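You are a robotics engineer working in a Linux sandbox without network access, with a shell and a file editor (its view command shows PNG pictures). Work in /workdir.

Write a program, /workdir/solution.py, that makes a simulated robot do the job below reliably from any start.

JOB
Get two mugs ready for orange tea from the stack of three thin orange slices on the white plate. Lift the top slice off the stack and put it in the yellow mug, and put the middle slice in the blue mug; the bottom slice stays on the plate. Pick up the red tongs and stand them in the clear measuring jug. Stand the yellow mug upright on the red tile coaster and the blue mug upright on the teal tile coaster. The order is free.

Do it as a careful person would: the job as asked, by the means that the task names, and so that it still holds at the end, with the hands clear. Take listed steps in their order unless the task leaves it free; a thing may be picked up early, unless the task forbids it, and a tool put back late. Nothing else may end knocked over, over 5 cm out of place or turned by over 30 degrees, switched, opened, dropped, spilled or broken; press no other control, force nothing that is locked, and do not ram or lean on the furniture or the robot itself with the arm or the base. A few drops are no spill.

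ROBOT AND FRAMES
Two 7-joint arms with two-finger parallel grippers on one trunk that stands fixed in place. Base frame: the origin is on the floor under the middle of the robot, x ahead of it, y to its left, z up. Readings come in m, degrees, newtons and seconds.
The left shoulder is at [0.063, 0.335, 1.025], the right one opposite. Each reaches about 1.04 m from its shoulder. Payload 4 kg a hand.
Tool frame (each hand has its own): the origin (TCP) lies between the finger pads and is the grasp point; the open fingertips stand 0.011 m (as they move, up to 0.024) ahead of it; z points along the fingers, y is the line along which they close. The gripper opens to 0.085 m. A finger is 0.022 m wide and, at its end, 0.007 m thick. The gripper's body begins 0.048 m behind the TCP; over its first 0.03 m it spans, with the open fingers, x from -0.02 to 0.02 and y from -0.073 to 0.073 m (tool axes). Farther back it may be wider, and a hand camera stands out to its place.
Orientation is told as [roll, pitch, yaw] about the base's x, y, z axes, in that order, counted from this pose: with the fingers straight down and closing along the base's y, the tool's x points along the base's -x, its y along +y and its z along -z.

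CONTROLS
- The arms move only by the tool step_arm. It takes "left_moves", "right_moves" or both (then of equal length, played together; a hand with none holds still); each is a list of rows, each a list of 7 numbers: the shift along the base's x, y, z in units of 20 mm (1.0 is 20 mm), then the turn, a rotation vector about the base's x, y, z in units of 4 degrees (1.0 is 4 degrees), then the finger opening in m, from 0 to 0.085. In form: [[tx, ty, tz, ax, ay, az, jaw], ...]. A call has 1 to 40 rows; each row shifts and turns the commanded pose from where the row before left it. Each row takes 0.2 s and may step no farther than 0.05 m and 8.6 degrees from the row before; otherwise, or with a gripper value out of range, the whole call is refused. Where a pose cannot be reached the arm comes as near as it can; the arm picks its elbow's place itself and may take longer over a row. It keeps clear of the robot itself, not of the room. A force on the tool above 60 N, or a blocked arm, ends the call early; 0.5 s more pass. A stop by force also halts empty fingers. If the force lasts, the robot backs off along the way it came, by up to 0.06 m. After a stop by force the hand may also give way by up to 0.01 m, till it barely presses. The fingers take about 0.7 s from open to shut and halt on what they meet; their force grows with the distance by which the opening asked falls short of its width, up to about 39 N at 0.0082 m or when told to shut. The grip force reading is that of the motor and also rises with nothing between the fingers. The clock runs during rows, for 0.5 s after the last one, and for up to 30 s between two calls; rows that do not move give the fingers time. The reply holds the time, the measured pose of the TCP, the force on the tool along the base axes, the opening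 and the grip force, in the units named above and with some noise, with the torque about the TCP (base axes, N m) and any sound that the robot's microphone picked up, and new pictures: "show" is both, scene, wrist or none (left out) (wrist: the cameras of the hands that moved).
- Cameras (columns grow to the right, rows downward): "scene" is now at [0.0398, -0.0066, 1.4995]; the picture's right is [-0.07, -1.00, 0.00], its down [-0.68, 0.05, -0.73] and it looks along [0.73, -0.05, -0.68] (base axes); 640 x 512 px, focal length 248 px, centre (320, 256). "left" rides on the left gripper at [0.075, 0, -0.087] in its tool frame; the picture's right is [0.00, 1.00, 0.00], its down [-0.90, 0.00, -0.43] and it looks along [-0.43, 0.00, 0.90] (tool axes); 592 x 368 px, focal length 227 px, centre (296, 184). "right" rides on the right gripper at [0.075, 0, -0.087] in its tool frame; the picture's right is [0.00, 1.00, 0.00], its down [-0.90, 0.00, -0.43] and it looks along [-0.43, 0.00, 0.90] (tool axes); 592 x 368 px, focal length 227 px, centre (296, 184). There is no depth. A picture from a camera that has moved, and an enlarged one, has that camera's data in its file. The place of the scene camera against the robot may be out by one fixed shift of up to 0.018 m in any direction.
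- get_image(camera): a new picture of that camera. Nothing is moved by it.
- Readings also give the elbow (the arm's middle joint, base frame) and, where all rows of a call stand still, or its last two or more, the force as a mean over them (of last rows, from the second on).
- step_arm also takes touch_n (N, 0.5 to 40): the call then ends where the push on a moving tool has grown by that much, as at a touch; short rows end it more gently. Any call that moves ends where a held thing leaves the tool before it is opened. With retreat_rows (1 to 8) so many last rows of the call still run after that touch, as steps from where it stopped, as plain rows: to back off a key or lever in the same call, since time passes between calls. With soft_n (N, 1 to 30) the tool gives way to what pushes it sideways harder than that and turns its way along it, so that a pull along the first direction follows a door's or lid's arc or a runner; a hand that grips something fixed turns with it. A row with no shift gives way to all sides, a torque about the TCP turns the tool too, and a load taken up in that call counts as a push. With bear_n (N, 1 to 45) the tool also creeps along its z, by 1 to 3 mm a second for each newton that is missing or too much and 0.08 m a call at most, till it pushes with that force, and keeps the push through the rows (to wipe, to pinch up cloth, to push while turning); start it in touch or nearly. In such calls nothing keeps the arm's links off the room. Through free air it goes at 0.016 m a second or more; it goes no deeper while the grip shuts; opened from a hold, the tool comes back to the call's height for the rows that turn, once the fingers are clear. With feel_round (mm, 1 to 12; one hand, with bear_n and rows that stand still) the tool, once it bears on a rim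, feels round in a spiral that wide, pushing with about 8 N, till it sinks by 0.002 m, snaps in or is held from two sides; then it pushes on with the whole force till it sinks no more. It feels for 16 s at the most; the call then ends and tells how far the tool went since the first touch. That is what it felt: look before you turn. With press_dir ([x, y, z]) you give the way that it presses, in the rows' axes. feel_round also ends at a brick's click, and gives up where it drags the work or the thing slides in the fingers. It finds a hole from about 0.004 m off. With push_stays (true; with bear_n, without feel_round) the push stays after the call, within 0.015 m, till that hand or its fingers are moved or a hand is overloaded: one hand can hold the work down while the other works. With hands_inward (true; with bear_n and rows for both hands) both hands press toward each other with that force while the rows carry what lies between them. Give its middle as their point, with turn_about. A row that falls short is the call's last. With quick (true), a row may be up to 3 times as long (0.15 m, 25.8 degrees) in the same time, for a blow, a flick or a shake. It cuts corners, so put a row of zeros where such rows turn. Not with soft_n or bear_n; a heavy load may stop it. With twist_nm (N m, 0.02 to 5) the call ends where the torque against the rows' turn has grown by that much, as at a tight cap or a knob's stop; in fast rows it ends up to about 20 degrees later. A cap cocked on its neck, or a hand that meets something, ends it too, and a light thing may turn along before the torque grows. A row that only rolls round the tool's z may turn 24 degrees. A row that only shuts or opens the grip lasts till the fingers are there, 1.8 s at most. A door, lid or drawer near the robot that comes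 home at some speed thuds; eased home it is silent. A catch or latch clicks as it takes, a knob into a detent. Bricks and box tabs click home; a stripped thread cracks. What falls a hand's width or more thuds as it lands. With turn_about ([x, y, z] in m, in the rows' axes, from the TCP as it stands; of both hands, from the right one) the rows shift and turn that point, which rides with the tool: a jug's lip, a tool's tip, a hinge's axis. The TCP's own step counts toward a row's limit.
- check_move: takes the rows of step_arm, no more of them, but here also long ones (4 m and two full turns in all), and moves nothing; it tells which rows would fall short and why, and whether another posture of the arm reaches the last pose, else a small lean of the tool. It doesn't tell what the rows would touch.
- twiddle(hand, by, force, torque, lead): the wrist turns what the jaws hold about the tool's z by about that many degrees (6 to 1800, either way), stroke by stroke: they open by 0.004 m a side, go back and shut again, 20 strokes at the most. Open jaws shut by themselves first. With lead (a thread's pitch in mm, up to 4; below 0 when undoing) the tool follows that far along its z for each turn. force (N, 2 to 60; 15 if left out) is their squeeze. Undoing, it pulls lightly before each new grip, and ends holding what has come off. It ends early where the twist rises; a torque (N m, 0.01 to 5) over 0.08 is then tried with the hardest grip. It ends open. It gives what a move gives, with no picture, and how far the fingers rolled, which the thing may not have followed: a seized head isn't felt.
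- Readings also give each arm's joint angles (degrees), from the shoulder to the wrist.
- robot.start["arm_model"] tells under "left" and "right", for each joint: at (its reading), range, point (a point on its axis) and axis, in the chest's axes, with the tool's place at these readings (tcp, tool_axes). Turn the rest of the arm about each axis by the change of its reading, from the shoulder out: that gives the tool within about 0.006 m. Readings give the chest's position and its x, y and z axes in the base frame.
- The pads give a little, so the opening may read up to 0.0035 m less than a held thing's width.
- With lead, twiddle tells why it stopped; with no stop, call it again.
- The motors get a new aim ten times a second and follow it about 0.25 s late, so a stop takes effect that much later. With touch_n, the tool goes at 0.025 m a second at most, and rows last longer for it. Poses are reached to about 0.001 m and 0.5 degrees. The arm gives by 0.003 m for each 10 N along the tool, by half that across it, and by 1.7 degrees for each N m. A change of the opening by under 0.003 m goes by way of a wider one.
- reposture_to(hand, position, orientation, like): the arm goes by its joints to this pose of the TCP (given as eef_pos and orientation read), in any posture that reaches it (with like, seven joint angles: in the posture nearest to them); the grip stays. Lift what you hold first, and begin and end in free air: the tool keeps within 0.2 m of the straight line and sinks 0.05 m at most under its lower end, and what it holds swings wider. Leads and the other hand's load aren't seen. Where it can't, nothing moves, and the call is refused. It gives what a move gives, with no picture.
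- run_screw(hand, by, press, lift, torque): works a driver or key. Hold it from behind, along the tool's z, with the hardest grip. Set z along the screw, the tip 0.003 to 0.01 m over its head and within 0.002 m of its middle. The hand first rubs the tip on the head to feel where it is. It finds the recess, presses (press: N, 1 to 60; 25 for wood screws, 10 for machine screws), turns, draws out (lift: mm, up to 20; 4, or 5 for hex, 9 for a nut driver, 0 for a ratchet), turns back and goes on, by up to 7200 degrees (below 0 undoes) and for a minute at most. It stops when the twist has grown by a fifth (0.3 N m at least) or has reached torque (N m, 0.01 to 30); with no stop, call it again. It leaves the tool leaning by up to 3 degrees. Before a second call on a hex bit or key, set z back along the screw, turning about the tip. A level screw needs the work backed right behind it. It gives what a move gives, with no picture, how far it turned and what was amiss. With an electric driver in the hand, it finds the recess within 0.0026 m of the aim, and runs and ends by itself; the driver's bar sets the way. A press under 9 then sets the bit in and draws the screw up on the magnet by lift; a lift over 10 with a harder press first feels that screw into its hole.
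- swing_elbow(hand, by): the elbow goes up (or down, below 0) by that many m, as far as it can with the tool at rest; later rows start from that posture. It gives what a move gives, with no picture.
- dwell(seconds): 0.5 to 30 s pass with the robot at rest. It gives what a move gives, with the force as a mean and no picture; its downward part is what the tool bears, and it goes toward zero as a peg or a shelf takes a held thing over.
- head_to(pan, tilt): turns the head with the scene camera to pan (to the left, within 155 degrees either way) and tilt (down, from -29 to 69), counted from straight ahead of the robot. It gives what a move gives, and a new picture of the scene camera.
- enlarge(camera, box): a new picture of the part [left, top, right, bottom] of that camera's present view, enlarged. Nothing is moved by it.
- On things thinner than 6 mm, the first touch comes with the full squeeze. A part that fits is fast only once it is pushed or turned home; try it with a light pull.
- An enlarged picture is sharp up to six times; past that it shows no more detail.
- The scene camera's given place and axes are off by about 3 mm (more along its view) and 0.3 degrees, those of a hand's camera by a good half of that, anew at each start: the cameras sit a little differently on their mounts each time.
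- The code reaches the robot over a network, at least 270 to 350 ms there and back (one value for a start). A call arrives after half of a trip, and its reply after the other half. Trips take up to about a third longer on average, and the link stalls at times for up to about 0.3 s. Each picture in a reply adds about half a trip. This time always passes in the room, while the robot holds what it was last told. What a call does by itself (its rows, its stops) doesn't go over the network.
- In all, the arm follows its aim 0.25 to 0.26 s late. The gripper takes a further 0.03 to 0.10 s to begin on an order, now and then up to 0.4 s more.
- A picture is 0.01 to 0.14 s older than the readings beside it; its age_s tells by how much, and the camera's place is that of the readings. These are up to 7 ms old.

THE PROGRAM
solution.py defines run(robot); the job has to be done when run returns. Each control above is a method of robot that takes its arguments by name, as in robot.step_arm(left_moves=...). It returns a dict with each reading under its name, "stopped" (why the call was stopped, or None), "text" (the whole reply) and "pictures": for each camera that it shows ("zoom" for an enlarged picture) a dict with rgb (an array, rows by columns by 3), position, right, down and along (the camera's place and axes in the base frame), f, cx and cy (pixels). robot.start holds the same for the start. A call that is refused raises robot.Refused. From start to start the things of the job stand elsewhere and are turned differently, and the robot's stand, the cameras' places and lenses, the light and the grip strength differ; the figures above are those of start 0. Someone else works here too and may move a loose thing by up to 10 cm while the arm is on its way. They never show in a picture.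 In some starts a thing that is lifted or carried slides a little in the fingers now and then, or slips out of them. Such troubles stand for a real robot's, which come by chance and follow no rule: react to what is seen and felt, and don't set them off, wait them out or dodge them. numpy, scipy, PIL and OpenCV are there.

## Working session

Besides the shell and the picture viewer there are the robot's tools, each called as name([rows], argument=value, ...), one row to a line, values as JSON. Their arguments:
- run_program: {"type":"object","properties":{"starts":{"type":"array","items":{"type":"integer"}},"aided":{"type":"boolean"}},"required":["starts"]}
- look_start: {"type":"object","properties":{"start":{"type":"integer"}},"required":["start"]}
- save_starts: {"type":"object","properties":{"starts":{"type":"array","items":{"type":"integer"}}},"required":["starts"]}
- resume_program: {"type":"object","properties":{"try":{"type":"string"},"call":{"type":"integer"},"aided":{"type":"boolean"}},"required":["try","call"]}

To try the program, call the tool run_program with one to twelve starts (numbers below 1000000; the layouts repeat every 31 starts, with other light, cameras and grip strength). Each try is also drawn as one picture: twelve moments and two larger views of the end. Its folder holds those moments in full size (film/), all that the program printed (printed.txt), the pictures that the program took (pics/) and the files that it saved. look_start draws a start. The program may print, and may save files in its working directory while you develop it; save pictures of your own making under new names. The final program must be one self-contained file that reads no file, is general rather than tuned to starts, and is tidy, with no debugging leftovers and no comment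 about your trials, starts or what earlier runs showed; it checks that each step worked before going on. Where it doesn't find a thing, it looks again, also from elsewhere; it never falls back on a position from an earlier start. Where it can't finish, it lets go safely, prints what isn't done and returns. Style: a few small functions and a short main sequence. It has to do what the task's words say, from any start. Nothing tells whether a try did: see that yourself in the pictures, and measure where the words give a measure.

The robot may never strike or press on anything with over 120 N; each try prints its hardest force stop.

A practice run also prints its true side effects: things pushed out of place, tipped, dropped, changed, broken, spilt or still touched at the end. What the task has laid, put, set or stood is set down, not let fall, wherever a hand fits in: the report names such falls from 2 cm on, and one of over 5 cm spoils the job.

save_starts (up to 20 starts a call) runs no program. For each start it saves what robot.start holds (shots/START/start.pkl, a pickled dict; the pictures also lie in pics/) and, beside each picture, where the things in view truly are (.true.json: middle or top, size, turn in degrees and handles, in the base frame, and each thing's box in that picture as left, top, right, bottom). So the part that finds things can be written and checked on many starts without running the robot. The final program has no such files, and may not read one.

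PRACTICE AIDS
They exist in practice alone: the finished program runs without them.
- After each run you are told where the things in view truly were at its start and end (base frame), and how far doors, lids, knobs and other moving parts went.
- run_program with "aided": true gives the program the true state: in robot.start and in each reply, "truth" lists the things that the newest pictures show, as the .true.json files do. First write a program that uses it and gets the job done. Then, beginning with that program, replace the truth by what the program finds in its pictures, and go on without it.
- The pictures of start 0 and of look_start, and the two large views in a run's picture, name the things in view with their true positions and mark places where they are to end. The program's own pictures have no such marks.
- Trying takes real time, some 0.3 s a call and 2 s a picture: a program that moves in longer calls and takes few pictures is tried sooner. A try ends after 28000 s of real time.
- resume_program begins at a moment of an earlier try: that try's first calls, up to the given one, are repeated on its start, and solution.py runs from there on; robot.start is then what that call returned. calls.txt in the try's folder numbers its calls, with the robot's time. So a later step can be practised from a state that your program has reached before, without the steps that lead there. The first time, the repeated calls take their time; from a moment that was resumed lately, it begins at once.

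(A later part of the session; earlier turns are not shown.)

```bash
cd /workdir; cat src/p0_head.py src/p2_arm.py
```

```text
"""Orange tea: a slice into each mug, the mugs onto their coasters, the tongs into the jug."""
from contextlib import suppress
from copy import copy
from dataclasses import dataclass, replace
from itertools import product

import cv2
import numpy as np
from scipy.ndimage import map_coordinates
from scipy.optimize import minimize
from scipy.spatial.transform import Rotation

# Sizes in m. Heights of things are counted from the counter top.
COUNTER = 0.875
WORK_MIDDLE, WORK_HALF = np.array([0.73, 0.0]), np.array([0.36, 0.72])
MUG_RADIUS, MUG_HEIGHT = 0.039, 0.090
JUG_RADIUS, JUG_HEIGHT, JUG_FLOOR = 0.0585, 0.145, 0.007
SLICE_RADIUS, SLICE_THICK = 0.030, 0.008
PLATE_RADIUS, PLATE_HEIGHT, PLATE_FLOOR = 0.110, 0.017, 0.005
TILE_HALF, TILE_HEIGHT = 0.044, 0.008
TRAY_LENGTH, TRAY_WIDTH = 0.39, 0.21
TONGS_HINGE, TONGS_TIP, TONGS_AXIS = -0.147, 0.132, 0.012
UPPER_ARM, FOREARM, HAND, OPEN = 0.4209, 0.3146, 0.3096, 0.085
CAMERA = np.array([0.075, 0.0, -0.087])  # the hand camera's place in the tool's axes
AHEAD, LEFT, UP = np.eye(3)
BARRED = 100.0  # the cost of a pose that touches something or is out of reach


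class Trouble(Exception):
    """A step cannot go on as planned."""


@dataclass
class Thing:
    """Something found: its place, its turn in degrees, and how well it matched."""
    at: np.ndarray
    turn: float = 0.0
    match: float = 0.0


# ---------------------------------------------------------------- geometry; all of it takes arrays of cases

def heading(degrees):
    """Level unit vectors that point at these angles."""
    angle = np.radians(degrees)
    return np.stack([np.cos(angle), np.sin(angle), np.zeros_like(angle)], -1)


def bearing(vector):
    return np.degrees(np.arctan2(vector[..., 1], vector[..., 0]))


def apart(a, b):
    """Distance seen from above."""
    return np.hypot(a[..., 0] - b[..., 0], a[..., 1] - b[..., 1])


def ramp(value, low, high):
    return np.clip((value - low) / (high - low), 0, 1)


def unit(vector):
    return vector / (np.linalg.norm(vector, axis=-1, keepdims=True) + 1e-12)


def cases(*options):
    """Every combination of the options, as one array for each."""
    return np.array(list(product(*options)), float).T


def turned(axis, degrees):
    vector = axis * np.asarray(degrees)[..., None]
    return Rotation.from_rotvec(vector.reshape(-1, 3), degrees=True).as_matrix().reshape(vector.shape + (3,))


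def turn_between(start, goal):
    """The rotation vectors, in degrees, that lead from one pose to another."""
    change = goal[..., :3, :3] @ np.swapaxes(start[..., :3, :3], -1, -2)
    return Rotation.from_matrix(change.reshape(-1, 3, 3)).as_rotvec(degrees=True).reshape(change.shape[:-1])


def angle_between(start, goal):
    return np.linalg.norm(turn_between(start, goal), axis=-1)


def aimed(azimuth, tilt):
    """The hand tilted from straight down toward the azimuth, its camera on the upper side."""
    return turned(UP, azimuth) @ turned(-LEFT, tilt) @ np.diag([1.0, -1.0, -1.0])


def pose(position, rotation):
    matrix = np.zeros(np.broadcast_shapes(np.shape(position)[:-1], rotation.shape[:-2]) + (4, 4))
    matrix[..., :3, :3], matrix[..., :3, 3], matrix[..., 3, 3] = rotation, position, 1
    return matrix


def spot(poses):
    return poses[..., :3, 3]


def shifted(poses, offset):
    return pose(spot(poses) + offset, poses[..., :3, :3])


def raised(poses, height):
    return shifted(poses, np.multiply.outer(height, UP))


def aloft(poses):
    """The poses raised till the hand is above all loose things."""
    return raised(poses, (COUNTER + JUG_HEIGHT + 0.04 - spot(poses)[..., 2]).clip(0))


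def backed(poses, distance):
    return shifted(poses, -np.asarray(distance)[..., None] * poses[..., :3, 2])


def blend(start, goal, share):
    position = spot(start) + np.asarray(share)[..., None] * (spot(goal) - spot(start))
    return pose(position, turned(turn_between(start, goal), share) @ start[..., :3, :3])


def track(stops, step):
    """Poses from the first stop through the others, at most this far and 7 degrees apart, with a rest at the end."""
    parts = [stops[0][None]]
    for start, goal in zip(stops, stops[1:]):
        length = max(np.linalg.norm(spot(goal) - spot(start)) / step, angle_between(start, goal) / 7)
        parts.append(blend(start, goal, np.linspace(0, 1, int(np.ceil(length - 0.01)) + 1)[1:]))
    return np.concatenate(parts + [stops[-1][None]])


def rows_through(poses, jaws):
    """The rows of step_arm that lead from the first pose through the others."""
    turns = turn_between(poses[:-1], poses[1:])
    return np.c_[np.diff(spot(poses), axis=0) / 0.02, turns / 4, np.broadcast_to(jaws, len(turns))]


def carried(poses, points):
    """Points that are given in the axes of these poses, in the axes that the poses are given in."""
    return points[..., :3] @ np.swapaxes(poses[..., :3, :3], -1, -2) + spot(poses)[..., None, :]


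# ---------------------------------------------------------------- shapes

def ring(radius, height, ball):
    """A ring of balls (x, y, z, radius) that reaches out to this radius."""
    return np.c_[heading(np.arange(0, 360, 36)) * (radius - ball) + height * UP, np.full(10, ball)]


def tongs_half_gap(along):
    """Half the gap of the open tongs at this distance from their middle toward the tips."""
    return 0.0198 + 0.11 * along


def finger_reach(jaw):
    """How far the fingertips stand ahead of the TCP at this opening."""
    return 0.011 + 0.05715 * (np.sqrt(1 - (jaw / 2 / 0.05715 - 0.0958) ** 2) - 0.7627)


def hand_body(jaw):
    """The hand with its cameras and wrist, as balls in the tool's axes."""
    tip, half = finger_reach(jaw), jaw / 2
    pairs = [(x, half + 0.0035, tip - 0.0035, 0.0035) for x in (-0.0075, 0.0075)]
    pairs += [(0, half + 0.002, tip - 0.018, 0.009), (0, half + 0.007, tip - 0.036, 0.012),
              (0, half + 0.014, tip - 0.062, 0.017), (0, 0.036 + 0.4 * half, -0.075, 0.02), (0, 0.016, -0.068, 0.02),
              (0.078, 0.012, -0.105, 0.026), (-0.044, 0.012, -0.095, 0.021), (0.055, 0.028, -0.165, 0.028)]
    wrist = [(0, 0, z, radius) for z, radius in ((-0.105, 0.042), (-0.15, 0.044), (-0.2, 0.048), (-0.255, 0.05))]
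    return np.vstack([pairs, np.multiply(pairs, (1, -1, 1, 1)), wrist])


# Things as balls: the mug and the stack from the counter, the slice from its face, the tongs from their lower end.
MUG_WALL = np.vstack([ring(0.04, 0.084, 0.006), ring(0.04, 0.055, 0.01), ring(0.04, 0.028, 0.01), ring(0.03, 0.006, 0.006)])
MUG_BODY = np.vstack([MUG_WALL, [(0.066, 0, 0.07, 0.012), (0.066, 0, 0.045, 0.012)]])
SLICE_BODY = ring(SLICE_RADIUS, -SLICE_THICK / 2, SLICE_THICK / 2)
STACK_BODY = np.vstack([ring(SLICE_RADIUS + 0.002, PLATE_FLOOR + count * SLICE_THICK, 0.002) for count in (0, 3)])
TONGS_BODY = np.array([(-x, 0, 0, 0.012) for x in np.linspace(0.012, TONGS_TIP - TONGS_HINGE - 0.012, 14)])

# Things in the way, as upright boxes with round corners, counted from the thing's place and along its turn:
# middle (x, y), half sides (x, y), rounding, bottom, top.
MUG_HANDLE = (0.058, 0, 0.013, 0, 0.007, 0.02, 0.084)
BOXES = {"mug": [(0, 0, 0, 0, 0.04, 0, MUG_HEIGHT), MUG_HANDLE], "handle": [MUG_HANDLE],
         "jug": [(0, 0, 0, 0, 0.06, 0, JUG_HEIGHT), (0.015, 0, 0.074, 0, 0.014, 0, JUG_HEIGHT)],
         "coaster": [(0, 0, TILE_HALF, TILE_HALF, 0, 0, TILE_HEIGHT)],
         "plate": [(0, 0, 0, 0, PLATE_RADIUS, 0, PLATE_HEIGHT)],
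         "stack": [(0, 0, 0, 0, SLICE_RADIUS, -0.03, 0)], "slice": [(0, 0, 0, 0, SLICE_RADIUS, -0.03, 0)],
         "tongs": [(-0.075, 0, 0.06, 0, 0.018, 0, 0.024), (0.06, 0, 0.07, 0.03, 0.006, 0, 0.03)],
         "spine": [(0, 0, 0.135, 0, 0.003, 0, 0.026)],
         "stood": [(0, 0, 0, 0, 0.125, JUG_HEIGHT + 0.02, 0.28)],
         "tray": [(0, TRAY_WIDTH / 2, TRAY_LENGTH / 2, TRAY_WIDTH / 2, 0, 0, 0.07),
                  (-0.08, TRAY_WIDTH / 2, 0.095, 0.08, 0, 0, 0.2), (0.1, TRAY_WIDTH / 2, 0, 0, 0.06, 0, 0.11)],
         "counter": [(0, 0, 0.4, 2, 0, -0.9, 0)]}


def boxes_of(things):
    """The things' boxes, as rows of x, y, cosine, sine, half x, half y, rounding, bottom, top."""
    rows = []
    for name, thing in things.items():
        ahead, left = heading(thing.turn), heading(thing.turn + 90)
        for x, y, *sides, bottom, top in BOXES[name.split()[-1]]:
            middle = thing.at + x * ahead + y * left
            rows.append((*middle[:2], *ahead[:2], *sides, middle[2] + bottom, middle[2] + top))
    return np.array(rows, np.float32).reshape(-1, 9)


def gaps(points, boxes):
    """The distance of each point from each box."""
    x, y, cosine, sine, half_x, half_y, rounding, bottom, top = boxes.T
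    points = points.astype(np.float32)
    dx, dy, z = points[..., :1] - x, points[..., 1:2] - y, points[..., 2:]
    beside = np.hypot((abs(cosine * dx + sine * dy) - half_x).clip(0), (abs(cosine * dy - sine * dx) - half_y).clip(0))
    return np.hypot((beside - rounding).clip(0), np.maximum(z - top, bottom - z).clip(0))


# ---------------------------------------------------------------- the arms

REST, REST_JOINTS = pose((0.5, 0.85, 1.22), aimed(50, 55)), [-50, 15, 0, 81, 0, 29, 0]  # of the left arm
MIRROR = np.diag([1.0, -1.0, 1.0, 1.0])


def margins(centres, radii, boxes):
    """The room between some balls and each box: below 0 they touch, from 1 on there is plenty."""
    return ((gaps(centres, boxes) - radii[..., None]).min(-2) - 0.001) / 0.03


def cost_of(margin):
    """Grows as margins get small, and passes BARRED where one of them is used up."""
    return ((1 - margin.clip(max=1)) ** 2).sum(-1) + BARRED * (margin < 0).any(-1)


def fall_risk(places, boxes):
    """How bad it would be to lose a load at these places: high up, near the counter's edge or over something tall."""
    under = places * (1, 1, 0) + (COUNTER + 0.05) * UP
    edge = (abs(places[..., 0] - WORK_MIDDLE[0]) - 0.23).clip(0)
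    return 1.5 * (places[..., 2] - COUNTER) + 30 * edge + 2.5 * ramp(-gaps(under, boxes), -0.04, 0).sum(-1)


def plain_ways(start, goal):
    """Ways with two stops between start and goal: over things, and round them."""
    level, pull = cases(np.arange(0.95, 1.36, 0.05), (0.0, 0.06, 0.14))
    over = [raised(pulled, (level - spot(pulled)[:, 2]).clip(0))
            for pulled in (backed(end, pull * (spot(end)[2] < level)) for end in (start, goal))]
    share, *aside = cases((0.0, 0.3), *[(-0.18, -0.11, -0.05, 0, 0.05, 0.11, 0.18)] * 2)
    across = heading(bearing(spot(goal) - spot(start)) + 90)
    around = [shifted(blend(start, goal, s), a[:, None] * across) for s, a in zip((share, 1 - share), aside)]
    return np.stack(np.broadcast_arrays(start, *map(np.concatenate, zip(over, around)), goal), 1)


def varied(way, chance, count=120):
    """This way, and others with its inner stops shifted and turned."""
    shift, turn = chance.normal(size=(2, count, 4, 3)) * np.outer(np.linspace(0, 1, count), (0, 1, 1, 0))[..., None]
    return pose(spot(way) + 0.09 * shift, turned(turn, 25) @ way[:, :3, :3])


class Arm:
    """One arm with its hand camera. `aim` is the commanded pose, `load` what the hand holds (balls, tool axes)."""
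    DOWN = np.diag([-1.0, 1.0, -1.0])  # the tool's axes at which its orientation reads zero

    def __init__(self, robot, side):
        self.robot, self.side, self.reading = robot, side, robot.start
        self.shoulder = np.array([0.063, 0.335 if side == "left" else -0.335, 1.025])
        self.rest = REST if side == "left" else MIRROR @ REST @ MIRROR
        self.aim, self.jaw, self.load = self.measured(), OPEN, np.zeros((0, 4))
        self.cast = self.camera = None

    def read(self, name):
        return self.reading[f"{self.side}_{name}"]

    def measured(self):
        turn = Rotation.from_euler("xyz", self.read("orientation"), degrees=True).as_matrix()
        return pose(self.read("eef_pos"), turn @ self.DOWN)

    def limits(self, poses):
        """Margins to the limits of reach and wrist, and points along the arm with its elbow up. A straight wrist
        counts as a limit, since the arm swings wildly there."""
        fingers = poses[..., :3, 2]
        wrist = spot(poses) - HAND * fingers
        reach = np.linalg.norm(wrist - self.shoulder, axis=-1, keepdims=True)
        outward = unit(wrist - self.shoulder)
        hinge = unit(np.cross(UP, outward))
        along = ((UPPER_ARM ** 2 - FOREARM ** 2 + reach ** 2) / (2 * reach)).clip(max=UPPER_ARM)
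        elbow = self.shoulder + along * outward + np.sqrt(UPPER_ARM ** 2 - along ** 2) * np.cross(outward, hinge)
        forearm = unit(wrist - elbow)
        bend_axis = unit(np.cross(forearm, fingers))

        def angle(start, end, axis):
            return np.degrees(np.arctan2((np.cross(start, end) * axis).sum(-1), (start * end).sum(-1)))
        bend, roll = angle(forearm, fingers, bend_axis), angle(bend_axis, -poses[..., :3, 1], fingers)
        twist = (angle(hinge, bend_axis, forearm) + roll + 180) % 360 - 180
        twist = np.maximum(abs(twist), abs(roll) * (bend > 35))
        room = [(0.718 - reach[..., 0]) / 0.04, (apart(wrist, self.shoulder) - 0.1) / 0.08,
                (reach[..., 0] - 0.3) / 0.05, (113 - bend) / 15, *[bend / 40] * 4, (150 - twist) / 70]
        links = [wrist, (2 * wrist + elbow) / 3, (wrist + 2 * elbow) / 3, elbow, (2 * elbow + self.shoulder) / 3]
        return np.stack(room, -1), np.stack(links, -2)

    def cost(self, poses, balls, boxes):
        """How awkward each pose is for the arm and for these balls, which ride with the tool."""
        room, links = self.limits(poses)
        clear = np.minimum(margins(carried(poses, balls), balls[..., 3], boxes), margins(links, np.full(5, 0.06), boxes))
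        return cost_of(np.concatenate([room, clear], -1))

    def send(self, poses, jaws=None, **options):
        """Steps through the poses, one a row. Tells whether the arm was stopped or fell short."""
        rows = rows_through(np.concatenate([self.aim[None], poses]), self.jaw if jaws is None else jaws)
        self.aim, self.jaw = poses[-1], rows[-1, -1]
        for first in range(0, len(rows), 40):
            self.reading = self.robot.step_arm(**{f"{self.side}_moves": rows[first:first + 40].tolist()}, **options)
            if self.reading["stopped"] or "out of reach" in self.reading["text"]:
                self.aim = self.measured()
                return True
        return False

    def move(self, *goals, step=0.015):
        if self.send(track([self.aim, *goals], step)[1:]):
            raise Trouble(f"the {self.side} arm fell short or was stopped: {self.reading['stopped']}")

    def feel(self, goal, force, step=0.003):
        """Goes slowly toward the goal, allowing for how far the arm stands off its aim. Tells whether it touched."""
        goal = shifted(goal, spot(self.aim) - spot(self.measured()))
        return self.send(track([self.aim, goal], step)[1:], touch_n=force)

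    def grip(self, jaw):
        """Sets the opening and tells the width reached."""
        self.send(np.stack([self.aim] * 2), jaw)
        return self.read("width")

    def holds(self):
        return len(self.load) > 0 and self.read("width") > self.jaw + 0.001 and self.read("gripper_force") > 2

    def way_costs(self, ways, boxes):
        """The cost of each way, and whether it is free."""
        poses = blend(ways[:, :-1, None], ways[:, 1:, None], np.linspace(0, 1, 11)[1:]).reshape(len(ways), -1, 4, 4)
        lengths = np.linalg.norm(np.diff(spot(ways), axis=1), axis=-1)
        strain = self.cost(poses, np.vstack([hand_body(self.jaw), self.load]), boxes)
        risk = fall_risk(spot(poses), boxes) if len(self.load) else 0
        costs = ((strain + risk + 0.1) * np.repeat(lengths + 0.02, 10, 1)).sum(1)
        under_way = np.linalg.norm(spot(poses) - spot(self.aim), axis=-1) > 0.05
        return costs, ~(under_way & (strain >= BARRED)).any(1)

    def route(self, goal, boxes):
        """The stops of the cheapest way to the goal. The way to rest is taken even if it is tight."""
        ways, chance = plain_ways(self.aim, goal), np.random.default_rng(0)
        for _ in range(8):
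            costs, free = self.way_costs(ways, boxes)
            best = np.argmin(costs)
            if free[best]:
                return ways[best, 1:]
            ways = varied(ways[best], chance)
        if goal is not self.rest:
            raise Trouble(f"the {self.side} arm finds no free way")
        return ways[0, 1:]

    def travel(self, goal, boxes):
        self.move(*self.route(goal, boxes), step=0.022 if len(self.load) else 0.04)

    def raise_elbow(self):
        with suppress(self.robot.Refused):
            self.reading = self.robot.swing_elbow(hand=self.side, by=0.2)

    def unwind(self):
        """Goes by the joints to the pose and posture of rest."""
        orientation = Rotation.from_matrix(self.rest[:3, :3] @ self.DOWN).as_euler("xyz", degrees=True)
        with suppress(self.robot.Refused):
            self.reading = self.robot.reposture_to(hand=self.side, position=spot(self.rest).tolist(),
                                                   orientation=orientation.tolist(), like=REST_JOINTS)
            self.aim = self.rest
        if self.aim is not self.rest:
            self.move(self.rest, step=0.04)

    def view(self, reading):
        """The hand camera's view in this reading. The first one also measures the camera's place and colour cast."""
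        self.reading = reading
        picture, tool = reading["pictures"][self.side], self.measured()
        if self.camera is None:
            first = View(picture)
            self.cast, self.camera = first.cast, camera_shift([first], [tool])
        return View(picture, tool[:3, :3] @ self.camera, self.cast).past_fingers(self.jaw)

    def look(self):
        if self.send(self.aim[None], show="wrist"):
            raise Trouble(f"the {self.side} arm was stopped: {self.reading['stopped']}")
        return self.view(self.reading).without((self.measured(), self.load))
```

```bash
cd /workdir; cat src/p3_job.py
```

```text
# ---------------------------------------------------------------- what is known of the counter

MUGS, COASTERS = ("yellow mug", "blue mug"), ("red coaster", "teal coaster")
NAMES = ("tray", *MUGS, *COASTERS, "stack", "stray slice", "plate", "jug", "tongs")
# The match that confirms a thing where it is expected, and the one that tells anew where it is.
ENOUGH = {"tray": (0.3, 0.4), "mug": (0.3, 0.45), "coaster": (0.01, 0.55), "stack": (0.2, 0.45), "slice": (0.1, 0.15),
          "plate": (0.25, 0.42), "jug": (0.18, 0.28), "tongs": (0.5, 0.72), "stood": (0.5, 0.5)}
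# Where the left hand looks from (x, y, z, tilt), and the right one opposite; the second round is for doubtful cases.
ROUNDS = (((0.46, 0.34, 1.25, 8), (0.57, 0.19, 1.26, 19), (0.71, 0.26, 1.26, 38)),
          ((0.48, 0.15, 1.25, 10), (0.62, 0.46, 1.25, 27)))


class Cell:
    """The two arms, the things as they were last seen, and the mugs that have their slice."""

    def __init__(self, robot):
        self.robot, self.arms = robot, [Arm(robot, side) for side in ("left", "right")]
        self.things, self.filled = {}, set()

    def known(self, *names):
        return {name: self.things[name] for name in names if name in self.things}

    def places(self, *names):
        return [thing.at for thing in self.known(*names).values()]

    def boxes(self, *without, **added):
        things = {name: thing for name, thing in self.things.items() if name not in without}
        return boxes_of({**things, **added, "counter": Thing(np.append(WORK_MIDDLE, COUNTER))})

    def stack_top(self):
        return PLATE_FLOOR + SLICE_THICK * (3 - len(self.filled))

    def find(self, name, views, near=None, within=0.14):
        """The best match for the thing of this name: near a place, or anywhere."""
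        colour, _, kind = name.rpartition(" ")
        if kind == "mug":
            mug = find_mug(views, colour, near, within)
            on_tile = any(apart(mug.at, tile) < 0.05 for tile in self.places(*COASTERS))
            return find_mug(views, colour, mug.at, 0.025, TILE_HEIGHT) if on_tile else mug
        views, tray = [view.beside_mugs(self.places(*MUGS)) for view in views], boxes_of(self.known("tray"))
        if kind == "coaster":
            return find_coaster(views, colour, near, within)
        if kind == "stack":
            return find_slices(views, self.stack_top(), tray, near, within)
        if kind == "slice":
            stack = [(pose(np.append(at[:2], COUNTER), np.eye(3)), STACK_BODY) for at in self.places("stack")]
            return find_slices([view.without(*stack) for view in views], 0.02, tray, near, within)
        if kind == "jug":
            return find_jug(views, boxes_of(self.known("tray", "plate", *MUGS, *COASTERS)), near, within)
        return find_tray(views) if kind == "tray" else {"plate": find_plate, "tongs": find_tongs}[kind](views, near, within)

    def follow(self, name, views):
        """The best match round a thing's last place. A good one right there wins; for a coaster, a glimpse does."""
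        near, (confirming, telling) = self.things[name].at, ENOUGH[name.split()[-1]]
        close = self.find(name, views, near, 0.012)
        stays = close.match > (confirming if name in COASTERS else telling) and apart(close.at, near) < 0.012
        return close if stays else self.find(name, views, near)

    def notice(self, name, found):
        """Takes in a sighting. Tells whether it shows the thing."""
        confirming, telling = ENOUGH[name.split()[-1]]
        if found.match > telling:
            self.things[name] = found
        return name in self.things and found.match > confirming and apart(found.at, self.things[name].at) < 0.02

    def tour(self, stations):
        """Takes the hands, as mirror images, from rest to these stations and back. Gives their views."""
        stops, views = [REST, *(pose(station[:3], aimed(0, station[3])) for station in stations), REST], []
        for start, goal in zip(stops, stops[1:]):
            poses = np.concatenate([track([start, goal], 0.04), goal[None]])
            reading = self.robot.step_arm(left_moves=rows_through(poses, OPEN).tolist(),
                                          right_moves=rows_through(MIRROR @ poses @ MIRROR, OPEN).tolist(),
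                                          show="none" if goal is REST else "wrist")
            if reading["stopped"]:
                raise Trouble(f"the arms were stopped: {reading['stopped']}")
            if goal is not REST:
                views += [arm.view(reading) for arm in self.arms]
        return views

    def survey(self, thorough=False):
        """Finds all things afresh from above, and from further places if asked or if one is missing."""
        for arm in self.arms:
            arm.unwind()
        views, missing = self.tour(ROUNDS[0]), NAMES
        if not thorough:
            missing = self.recognise(views)
        if set(missing) - {"stray slice"}:
            missing = self.recognise(views + self.tour(ROUNDS[1]))
        for name in missing:
            self.things.pop(name, None)

    def recognise(self, views):
        """Looks for each thing where it was, then anywhere. Tells which are missing."""
        missing = [name for name in NAMES if not (name in self.things and self.notice(name, self.follow(name, views))
                                                  or self.notice(name, self.find(name, views)))]
        self.things.pop("tongs stood", None)
        if "jug" not in missing and ("tongs" in missing or self.things["tongs"].match < 0.85):
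            if self.notice("tongs stood", find_stood_tongs(views, self.things["jug"])):
                self.things.pop("tongs", None)
                return set(missing) - {"tongs"}
        return missing

    def head_view(self, place):
        """An enlarged picture of the head camera round this place."""
        whole = View(self.robot.start["pictures"]["scene"], cast=0.0)
        middle, size = whole.pixels(place + 0.07 * UP), whole.free.shape[::-1]
        box = np.rint(np.clip([middle - (100, 80), middle + (100, 80)], 0, size)).astype(int)
        return View(self.robot.enlarge(camera="scene", box=box.ravel().tolist())["pictures"]["zoom"], cast=0.0)

    def glance(self, view, wanted, skip=None):
        """Corrects the places of the wanted thing and of those that this view looks down on. Tells whether it shows the first."""
        seen = {}
        for name, known in self.known(*NAMES[1:]).items():
            steep = apart(view.eye, known.at) < 1.7 * (view.eye[2] - COUNTER)
            if name == wanted or name != skip and steep and view.sample(np.ones_like(view.free), known.at[None])[0]:
                found = self.follow(name, [view])
                seen[name] = self.notice(name, found if name == "tongs" else replace(found, turn=known.turn))
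        return seen[wanted]


# ---------------------------------------------------------------- the errands

@dataclass
class Grasps:
    """Ways to take a thing: the hand's pose, the thing's frame, the opening beforehand and a cost, for each."""
    poses: np.ndarray
    frames: np.ndarray
    jaws: np.ndarray
    costs: np.ndarray


def fingertip_depth(rotation, jaw):
    """How far the lowest corner of the fingers lies under the TCP."""
    return abs(rotation[..., 2, 0]) * 0.011 + abs(rotation[..., 2, 1]) * (jaw / 2 + 0.007) - rotation[..., 2, 2] * finger_reach(jaw)


class Errand:
    """Bringing one thing, the load, to another, the goal. A subclass tells how it is taken and how it is put."""

    def __init__(self, cell, load, goal, words):
        self.cell, self.load, self.goal, self.words = cell, load, goal, words
        self.tries, self.tried = 0, []

    def ready(self):
        return self.load in self.cell.things and self.goal in self.cell.things

    def standoff(self, poses):
        return backed(poses, 0.06)

    def retreat(self, poses):
        return self.standoff(poses)

    def opened(self, poses, jaw):
        return poses

    def put_costs(self, arm, start, held):
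        """The hand's poses at the goal for each way of holding the load, and their costs when coming from start."""
        targets, costs = self.targets()
        boxes = self.boxes_at_goal()
        places = targets @ np.linalg.inv(held)[..., None, :, :]
        costs = costs + cost_of(margins(carried(raised(targets, self.entry), self.body), self.body[:, 3], boxes))
        for poses, share in ((places, 1), (raised(places, self.entry), 0.5), (aloft(self.retreat(places)), 0.5)):
            costs = costs + share * arm.cost(poses, hand_body(self.parting), boxes)
        start = start[..., None, :, :]
        wrist_midway = arm.limits(blend(start, places, 0.5))[0][..., -5:]
        return places, costs + cost_of(wrist_midway) + angle_between(start, places) / 200

    def plan(self, arm, keep=None):
        """The cost, pose, opening and hold of this arm's best grasp. It keeps to the turn of a given pose if it can."""
        grasps, boxes = self.grasps(), self.boxes_at_load()
        hands = np.array([hand_body(jaw) for jaw in grasps.jaws])[:, None]
        standoffs = self.standoff(grasps.poses)
        poses = [self.opened(grasps.poses, grasps.jaws), raised(grasps.poses, self.lift), standoffs, aloft(standoffs)]
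        costs = grasps.costs + arm.cost(np.stack(poses, 1), hands, boxes) @ (1, 0.5, 0.3, 0.3)
        costs += sum(ramp(-angle_between(tried, grasps.poses), -30, -10) for tried in self.tried)
        if keep is not None:
            costs += ramp(angle_between(keep, grasps.poses), 0, 10)
        few = np.argsort(costs)[:50]
        held = np.linalg.inv(grasps.poses[few]) @ grasps.frames[few]
        costs = costs[few] + self.put_costs(arm, grasps.poses[few], held)[1].min(1)
        best = np.argmin(costs)
        return costs[best], grasps.poses[few[best]], grasps.jaws[few[best]], held[best]

    def adopt(self, plan):
        cost, self.grasp, self.arm.jaw, self.held = plan
        if cost >= BARRED / 2:
            raise Trouble(f"there is no way to take the {self.load} to the {self.goal}")

    def grasp_stands(self):
        """Takes a look and plans anew. Tells whether the grasp stays about as it was."""
        before, self.view = self.grasp, self.arm.look()
        self.seen = self.cell.glance(self.view, self.load)
        self.adopt(self.plan(self.arm, keep=before))
        return apart(spot(self.grasp), spot(before)) < 0.012 and angle_between(before, self.grasp) < 5

    def approach(self):
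        """Brings the better arm high over the load and lets it down before it, with a look from both places."""
        self.arm, plan = min(((arm, self.plan(arm)) for arm in self.cell.arms), key=lambda choice: choice[1][0])
        self.adopt(plan)
        self.arm.unwind()
        for _ in range(4):
            self.arm.travel(aloft(self.standoff(self.grasp)), self.cell.boxes())
            self.arm.raise_elbow()
            if self.grasp_stands():
                if self.arm.feel(self.standoff(self.grasp), 4, 0.005):
                    raise Trouble(f"something is in the way to the {self.load}")
                if self.grasp_stands() and self.seen:
                    return
                self.arm.move(aloft(self.arm.aim))
        raise Trouble(f"the {self.load} is not where it was")

    def best_place(self):
        places, costs = self.put_costs(self.arm, self.arm.aim, self.held)
        if costs.min() >= BARRED / 2:
            raise Trouble(f"there is no way to the {self.goal}")
        return places[np.argmin(costs)]

    def deliver(self):
        """Carries the load over the goal, with a look at it on the way. Tells the hand's pose for putting it."""
        arm = self.arm
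        for _ in range(4):
            place, before = self.best_place(), self.cell.things[self.goal]
            way = track([arm.aim, *arm.route(raised(place, self.entry), self.cell.boxes(self.load))], 0.022)
            far = np.flatnonzero(apart(spot(way), spot(place)) > self.sight)
            if len(far):
                arm.move(*way[:far[-1] + 1], step=0.023)
            self.cell.glance(arm.look(), self.goal, skip=self.load)
            if apart(self.cell.things[self.goal].at, before.at) < 0.02:
                place = self.best_place()
                arm.travel(raised(place, self.entry), self.cell.boxes(self.load))
                return place
        raise Trouble(f"the {self.goal} does not stay in one place")

    def carry_out(self):
        """Makes one try. Tells whether all of its steps went well."""
        self.tries += 1
        try:
            self.approach()
            self.take()
            self.arm.load = np.c_[carried(self.held, self.body), self.body[:, 3]]
            self.arm.move(raised(self.arm.aim, self.lift), step=0.008)
            if not self.arm.holds():
                raise Trouble(f"the {self.load} is not in the hand")
            self.put(self.deliver())
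            return True
        except Trouble as trouble:
            print(f"Trouble: {trouble}.")
            self.tried.append(self.grasp)
            with suppress(Trouble):
                self.give_up()
            return False
        finally:
            self.arm.jaw, self.arm.load = OPEN, self.arm.load[:0]
            with suppress(Trouble):
                self.arm.move(aloft(self.arm.aim))
            with suppress(Trouble):
                self.arm.travel(self.arm.rest, self.cell.boxes())

    def let_go(self):
        self.arm.grip(self.parting)
        self.arm.load = self.arm.load[:0]
        self.arm.move(self.retreat(self.arm.aim), step=0.01)

    def give_up(self):
        """Takes what is still in the hand back to where it came from, and frees the hand."""
        arm = self.arm
        if arm.holds():
            with suppress(Trouble):
                arm.travel(raised(self.grasp, self.lift), self.cell.boxes(self.load))
            arm.feel(raised(arm.aim, spot(self.grasp)[2] - spot(arm.aim)[2] - 0.01), 3)
        if len(arm.load) or spot(arm.aim)[2] < COUNTER + MUG_HEIGHT:
            self.let_go()


class SliceErrand(Errand):
    """The slice on top of the stack, or one that has strayed from it, into a mug."""
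    body, parting, sight, lift, entry = SLICE_BODY, 0.08, 0.09, 0.025, 0.02
    PINCH_DEPTH, lifted = 0.0062, False

    def done(self):
        return self.goal in self.cell.filled

    def ready(self):
        self.load = "stray slice" if "stray slice" in self.cell.things else "stack"
        return super().ready() and self.cell.filled >= set(MUGS[:MUGS.index(self.goal)])

    def standoff(self, poses):
        """Higher up, with the camera where the fingers were."""
        return shifted(poses, 0.075 * UP - (poses[..., :3, :3] @ CAMERA) * (1, 1, 0))

    def pinch(self, face, rotation, jaw=2 * SLICE_RADIUS, depth=PINCH_DEPTH):
        """The hand's pose with its fingertips this far under a slice's face."""
        corner = rotation[..., 2] * finger_reach(jaw) - rotation[..., 0] * 0.008 * (rotation[..., 2, 0, None] > 0.05)
        return pose(face - corner * (1, 1, 0) + (fingertip_depth(rotation, jaw) - depth)[..., None] * UP, rotation)

    def grasps(self):
        """A stray slice may lean on the stack or on the plate's rim: the fingers close across that slope."""
        azimuth, tilt = cases(range(-180, 180, 15), (0, 10, 20, 30))
        face, costs = self.cell.things[self.load].at, tilt / 40
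        for support, reach, weight in (("stack", 0.075, 6), ("plate", PLATE_RADIUS + 0.04, 1.5)):
            for place in self.cell.places(support):
                if self.load != "stack" and apart(face, place) < reach:
                    costs = costs + weight * np.sin(np.radians(azimuth - bearing(face - place))) ** 2
        return Grasps(self.pinch(face, aimed(azimuth, tilt)), pose(face, turned(UP, azimuth)), np.full(len(tilt), self.parting), costs)

    def boxes_at_load(self):
        return self.cell.boxes("stack", "stray slice", "plate")

    def boxes_at_goal(self):
        return self.cell.boxes(self.load)

    def targets(self):
        azimuth, lean = cases(range(-180, 180, 15), (0, 8, 16, 24))
        height = MUG_HEIGHT + SLICE_THICK + 0.005 + SLICE_RADIUS * np.sin(np.radians(lean))
        return pose(self.cell.things[self.goal].at + height[:, None] * UP, turned(UP, azimuth) @ turned(-LEFT, lean)), lean / 60

    def feel_top(self, foot, rotation):
        """The height of the slice's face over the counter, felt with shut fingers."""
        arm, above = self.arm, self.pinch(foot, rotation, 0.0, -0.045)
        arm.jaw = 0.0
        arm.move(raised(above, 0.05), above)
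        arm.feel(self.pinch(foot, rotation, 0.0, 0.002), 2.5, step=0.002)
        top = spot(arm.measured())[2] - fingertip_depth(rotation, 0.0) - COUNTER + 0.0005
        arm.move(raised(arm.aim, 0.008))
        return top

    def take(self):
        arm, rotation, face = self.arm, self.grasp[:3, :3], self.cell.things[self.load].at
        if self.load == "stack":
            points = disc(face, 0.05)
            face = np.average(points, 0, self.view.sample(self.view.tint("orange"), points))
        foot = np.append(face[:2], COUNTER)
        top = self.feel_top(foot, rotation)
        if top < SLICE_THICK / 2 or self.load == "stack" and abs(top - self.cell.stack_top()) > SLICE_THICK / 2:
            raise Trouble(f"the {self.load} is not as high as it should be")
        stacked = any(apart(foot, stack) < 0.027 for stack in self.cell.places("stack"))
        depth = self.PINCH_DEPTH if stacked else top
        self.grasp = self.pinch(foot + top * UP, rotation, depth=depth)
        arm.grip(self.parting)
        arm.feel(raised(self.grasp, 0.003), 2.5, step=0.002) or arm.feel(self.grasp, 2.5, step=0.002)
        if spot(arm.measured())[2] > spot(self.grasp)[2] + depth - 0.003:
            raise Trouble("a finger came down on the slice")
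        arm.grip(0.052)
        self.lifted = True

    def put(self, place):
        arm = self.arm
        arm.move(place, step=0.008)
        if rim_match(arm.look(), self.cell.things[self.goal]) < 0.15:
            arm.move(raised(place, self.entry))
            raise Trouble(f"the {self.goal} is not under the slice")
        self.let_go()
        if not self.look_inside():
            raise Trouble(f"the slice is not in the {self.goal}")

    def look_inside(self):
        """Tells, from above the mug, whether the slice lies in it, and notes it if so."""
        if ruddiness(self.arm.look(), self.cell.things[self.goal]) > (0.42 if self.goal == "yellow mug" else 0.25):
            self.cell.filled.add(self.goal)
            self.cell.things.pop("stray slice", None)
        return self.done()

    def give_up(self):
        """A slice that was lost on the way may have fallen into its mug."""
        lost = self.lifted and not self.arm.holds()
        super().give_up()
        if lost:
            self.arm.travel(self.retreat(self.best_place()), self.cell.boxes())
            self.look_inside()


class MugErrand(Errand):
    """A mug, held by its wall, onto a coaster."""
    body, parting, sight, lift, entry = MUG_BODY, OPEN, 0.14, 0.04, 0.032

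    def done(self):
        places = self.cell.places(self.load, self.goal)
        return len(places) == 2 and apart(*places) < 0.015

    def grasps(self):
        azimuth, tilt = cases(range(-180, 180, 12), (25, 35, 45, 54, 62))
        mug, lean = self.cell.things[self.load], np.radians(tilt)
        under_rim = (0.039 - MUG_RADIUS * np.sin(lean)) / np.cos(lean)
        poses = pose(mug.at + (MUG_HEIGHT - under_rim)[:, None] * UP, aimed(azimuth, tilt))
        frames = np.broadcast_to(pose(mug.at, turned(UP, mug.turn)), poses.shape)
        return Grasps(poses, frames, np.full(len(tilt), OPEN), abs(tilt - 40) / 60)

    def boxes_at_load(self):
        return self.cell.boxes(self.load, handle=self.cell.things[self.load])

    def boxes_at_goal(self):
        return self.cell.boxes(self.load, self.goal)

    def targets(self):
        return pose(self.cell.things[self.goal].at + TILE_HEIGHT * UP, turned(UP, np.arange(0, 360, 12.0))), 0

    def take(self):
        arm = self.arm
        arm.move(self.standoff(self.grasp))
        touched = arm.feel(backed(self.grasp, 0.04), 4, 0.005) or arm.feel(self.grasp, 4, 0.005)
        if touched and np.linalg.norm(spot(arm.aim) - spot(self.grasp)) > 0.008:
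            raise Trouble(f"a finger met the {self.load}")
        if abs(arm.grip(0.0) - 2 * MUG_RADIUS) > 0.005:
            raise Trouble(f"the {self.load} is not between the fingers")

    def put(self, place):
        if not self.arm.feel(raised(place, -0.015), 4):
            raise Trouble(f"the {self.load} finds nothing to rest on")
        frame = self.arm.aim @ self.held
        self.cell.things[self.load] = Thing(spot(frame), bearing(frame[:3, 0]))
        self.let_go()


class TongsErrand(Errand):
    """The tongs, pinched shut near one end, on their other end into the jug."""
    body, parting, sight, lift, entry = TONGS_BODY, OPEN, 0.12, 0.04, 0.165

    def done(self):
        return "tongs stood" in self.cell.things

    def standoff(self, poses):
        return raised(backed(poses, 0.07), 0.02)

    def retreat(self, poses):
        return backed(poses, 0.13)

    def opened(self, poses, jaw):
        """Grasp poses raised by as much as the open fingers reach lower than the shut ones."""
        return raised(poses, (fingertip_depth(poses[..., :3, :3], jaw) - fingertip_depth(poses[..., :3, :3], 0.014)).clip(0))

    def grasps(self):
        tongs = self.cell.things[self.load]
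        along, pitch, side, flip = cases((-0.065, -0.04, 0.025, 0.055), range(-5, 56, 10), (-1, -0.5, 0, 0.5, 1), (0, 180))
        tips_down, gap = along < 0, 2 * tongs_half_gap(along)
        azimuth, roll = tongs.turn + 180 * ~tips_down, side * np.degrees(np.arcsin(0.013 / (gap + 0.01)))
        rotation = turned(heading(azimuth), roll) @ aimed(azimuth, pitch) @ turned(UP, flip)
        height = fingertip_depth(rotation, 0.014) + 0.004
        pinched, lower_end = (tongs.at + TONGS_AXIS * UP + s[:, None] * heading(tongs.turn)
                              for s in (along, np.where(tips_down, TONGS_TIP, TONGS_HINGE)))
        poses = pose(pinched + rotation[..., 2] * ((height - TONGS_AXIS) / rotation[..., 2, 2])[:, None], rotation)
        frames = pose(lower_end, turned(heading(azimuth), roll) @ turned(UP, azimuth))
        return Grasps(poses, frames, gap + 0.033, (roll / 12) ** 2 + (along / 0.07) ** 2 + abs(pitch - 25) / 60 + 1.0 * ~tips_down)

    def boxes_at_load(self):
        return self.cell.boxes(self.load, spine=self.cell.things[self.load])

    def boxes_at_goal(self):
        return self.cell.boxes(self.load)

    def targets(self):
        azimuth, lean = cases(range(0, 360, 15), (-17, 17))
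        jug = self.cell.things[self.goal]
        feet = jug.at + JUG_FLOOR * UP - 0.01 * np.sign(lean)[:, None] * heading(azimuth)
        toward_spout = ramp(-np.sign(lean) * (heading(azimuth) @ heading(jug.turn)), 0.6, 0.9)
        return pose(feet, turned(UP, azimuth) @ turned(LEFT, 90 + lean)), toward_spout

    def take(self):
        arm, start = self.arm, self.opened(self.grasp, self.arm.jaw)
        arm.move(raised(start, 0.035))
        if arm.feel(start, 4, 0.005) and spot(arm.aim)[2] > spot(start)[2] + 0.008:
            raise Trouble("a finger came down on the tongs")
        jaws = np.linspace(arm.jaw, 0.014, 6)[1:]
        arm.send(shifted(self.opened(np.stack([self.grasp] * 5), jaws), spot(arm.aim) - spot(start)), jaws)
        if not 0.007 < arm.grip(0.0) < 0.022:
            raise Trouble("the tongs are not between the fingers")

    def put(self, place):
        """The hand hides the jug from its own camera here, so the head has the last look at it."""
        arm, jug = self.arm, self.cell.things[self.goal]
        sighted = self.cell.find(self.goal, [self.cell.head_view(jug.at)], jug.at)
        if sighted.match > ENOUGH["jug"][1] and apart(sighted.at, jug.at) > 0.04:
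            raise Trouble("the jug is not under the tongs")
        touched = arm.feel(raised(place, -0.02), 3, 0.005)
        if not touched or spot(arm.aim)[2] > spot(place)[2] + 0.018:
            arm.move(raised(place, self.entry))
            raise Trouble("the tongs do not come down on the jug's floor")
        arm.send(np.stack([arm.aim] * 8), np.linspace(0.018, 0.06, 8))
        self.cell.things["tongs stood"] = jug
        del self.cell.things[self.load]
        self.let_go()


def next_errand(errands):
    """The first errand that can be done; one that keeps failing is put off, and in the end left."""
    left = [errand for errand in errands if not errand.done() and errand.ready() and errand.tries < 8]
    return min(left, key=lambda errand: errand.tries // 3, default=None)


def run(robot):
    cell = Cell(robot)
    slices = [SliceErrand(cell, "stack", mug, f"a slice in the {mug}") for mug in MUGS]
    mugs = [MugErrand(cell, mug, coaster, f"the {mug} on the {coaster}") for mug, coaster in zip(MUGS, COASTERS)]
    tongs = TongsErrand(cell, "tongs", "jug", "the tongs in the jug")
    try:
        cell.survey()
        mugs.sort(key=lambda errand: -sum(place[0] for place in cell.places(errand.goal)))
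        while errand := next_errand([*slices, *mugs, tongs]):
            cell.survey(thorough=not errand.carry_out())
    except (Trouble, robot.Refused) as trouble:
        print(f"Giving up: {trouble}.")
    print("Not done:", ", ".join(errand.words for errand in (*slices, *mugs, tongs) if not errand.done()) or "nothing")
```

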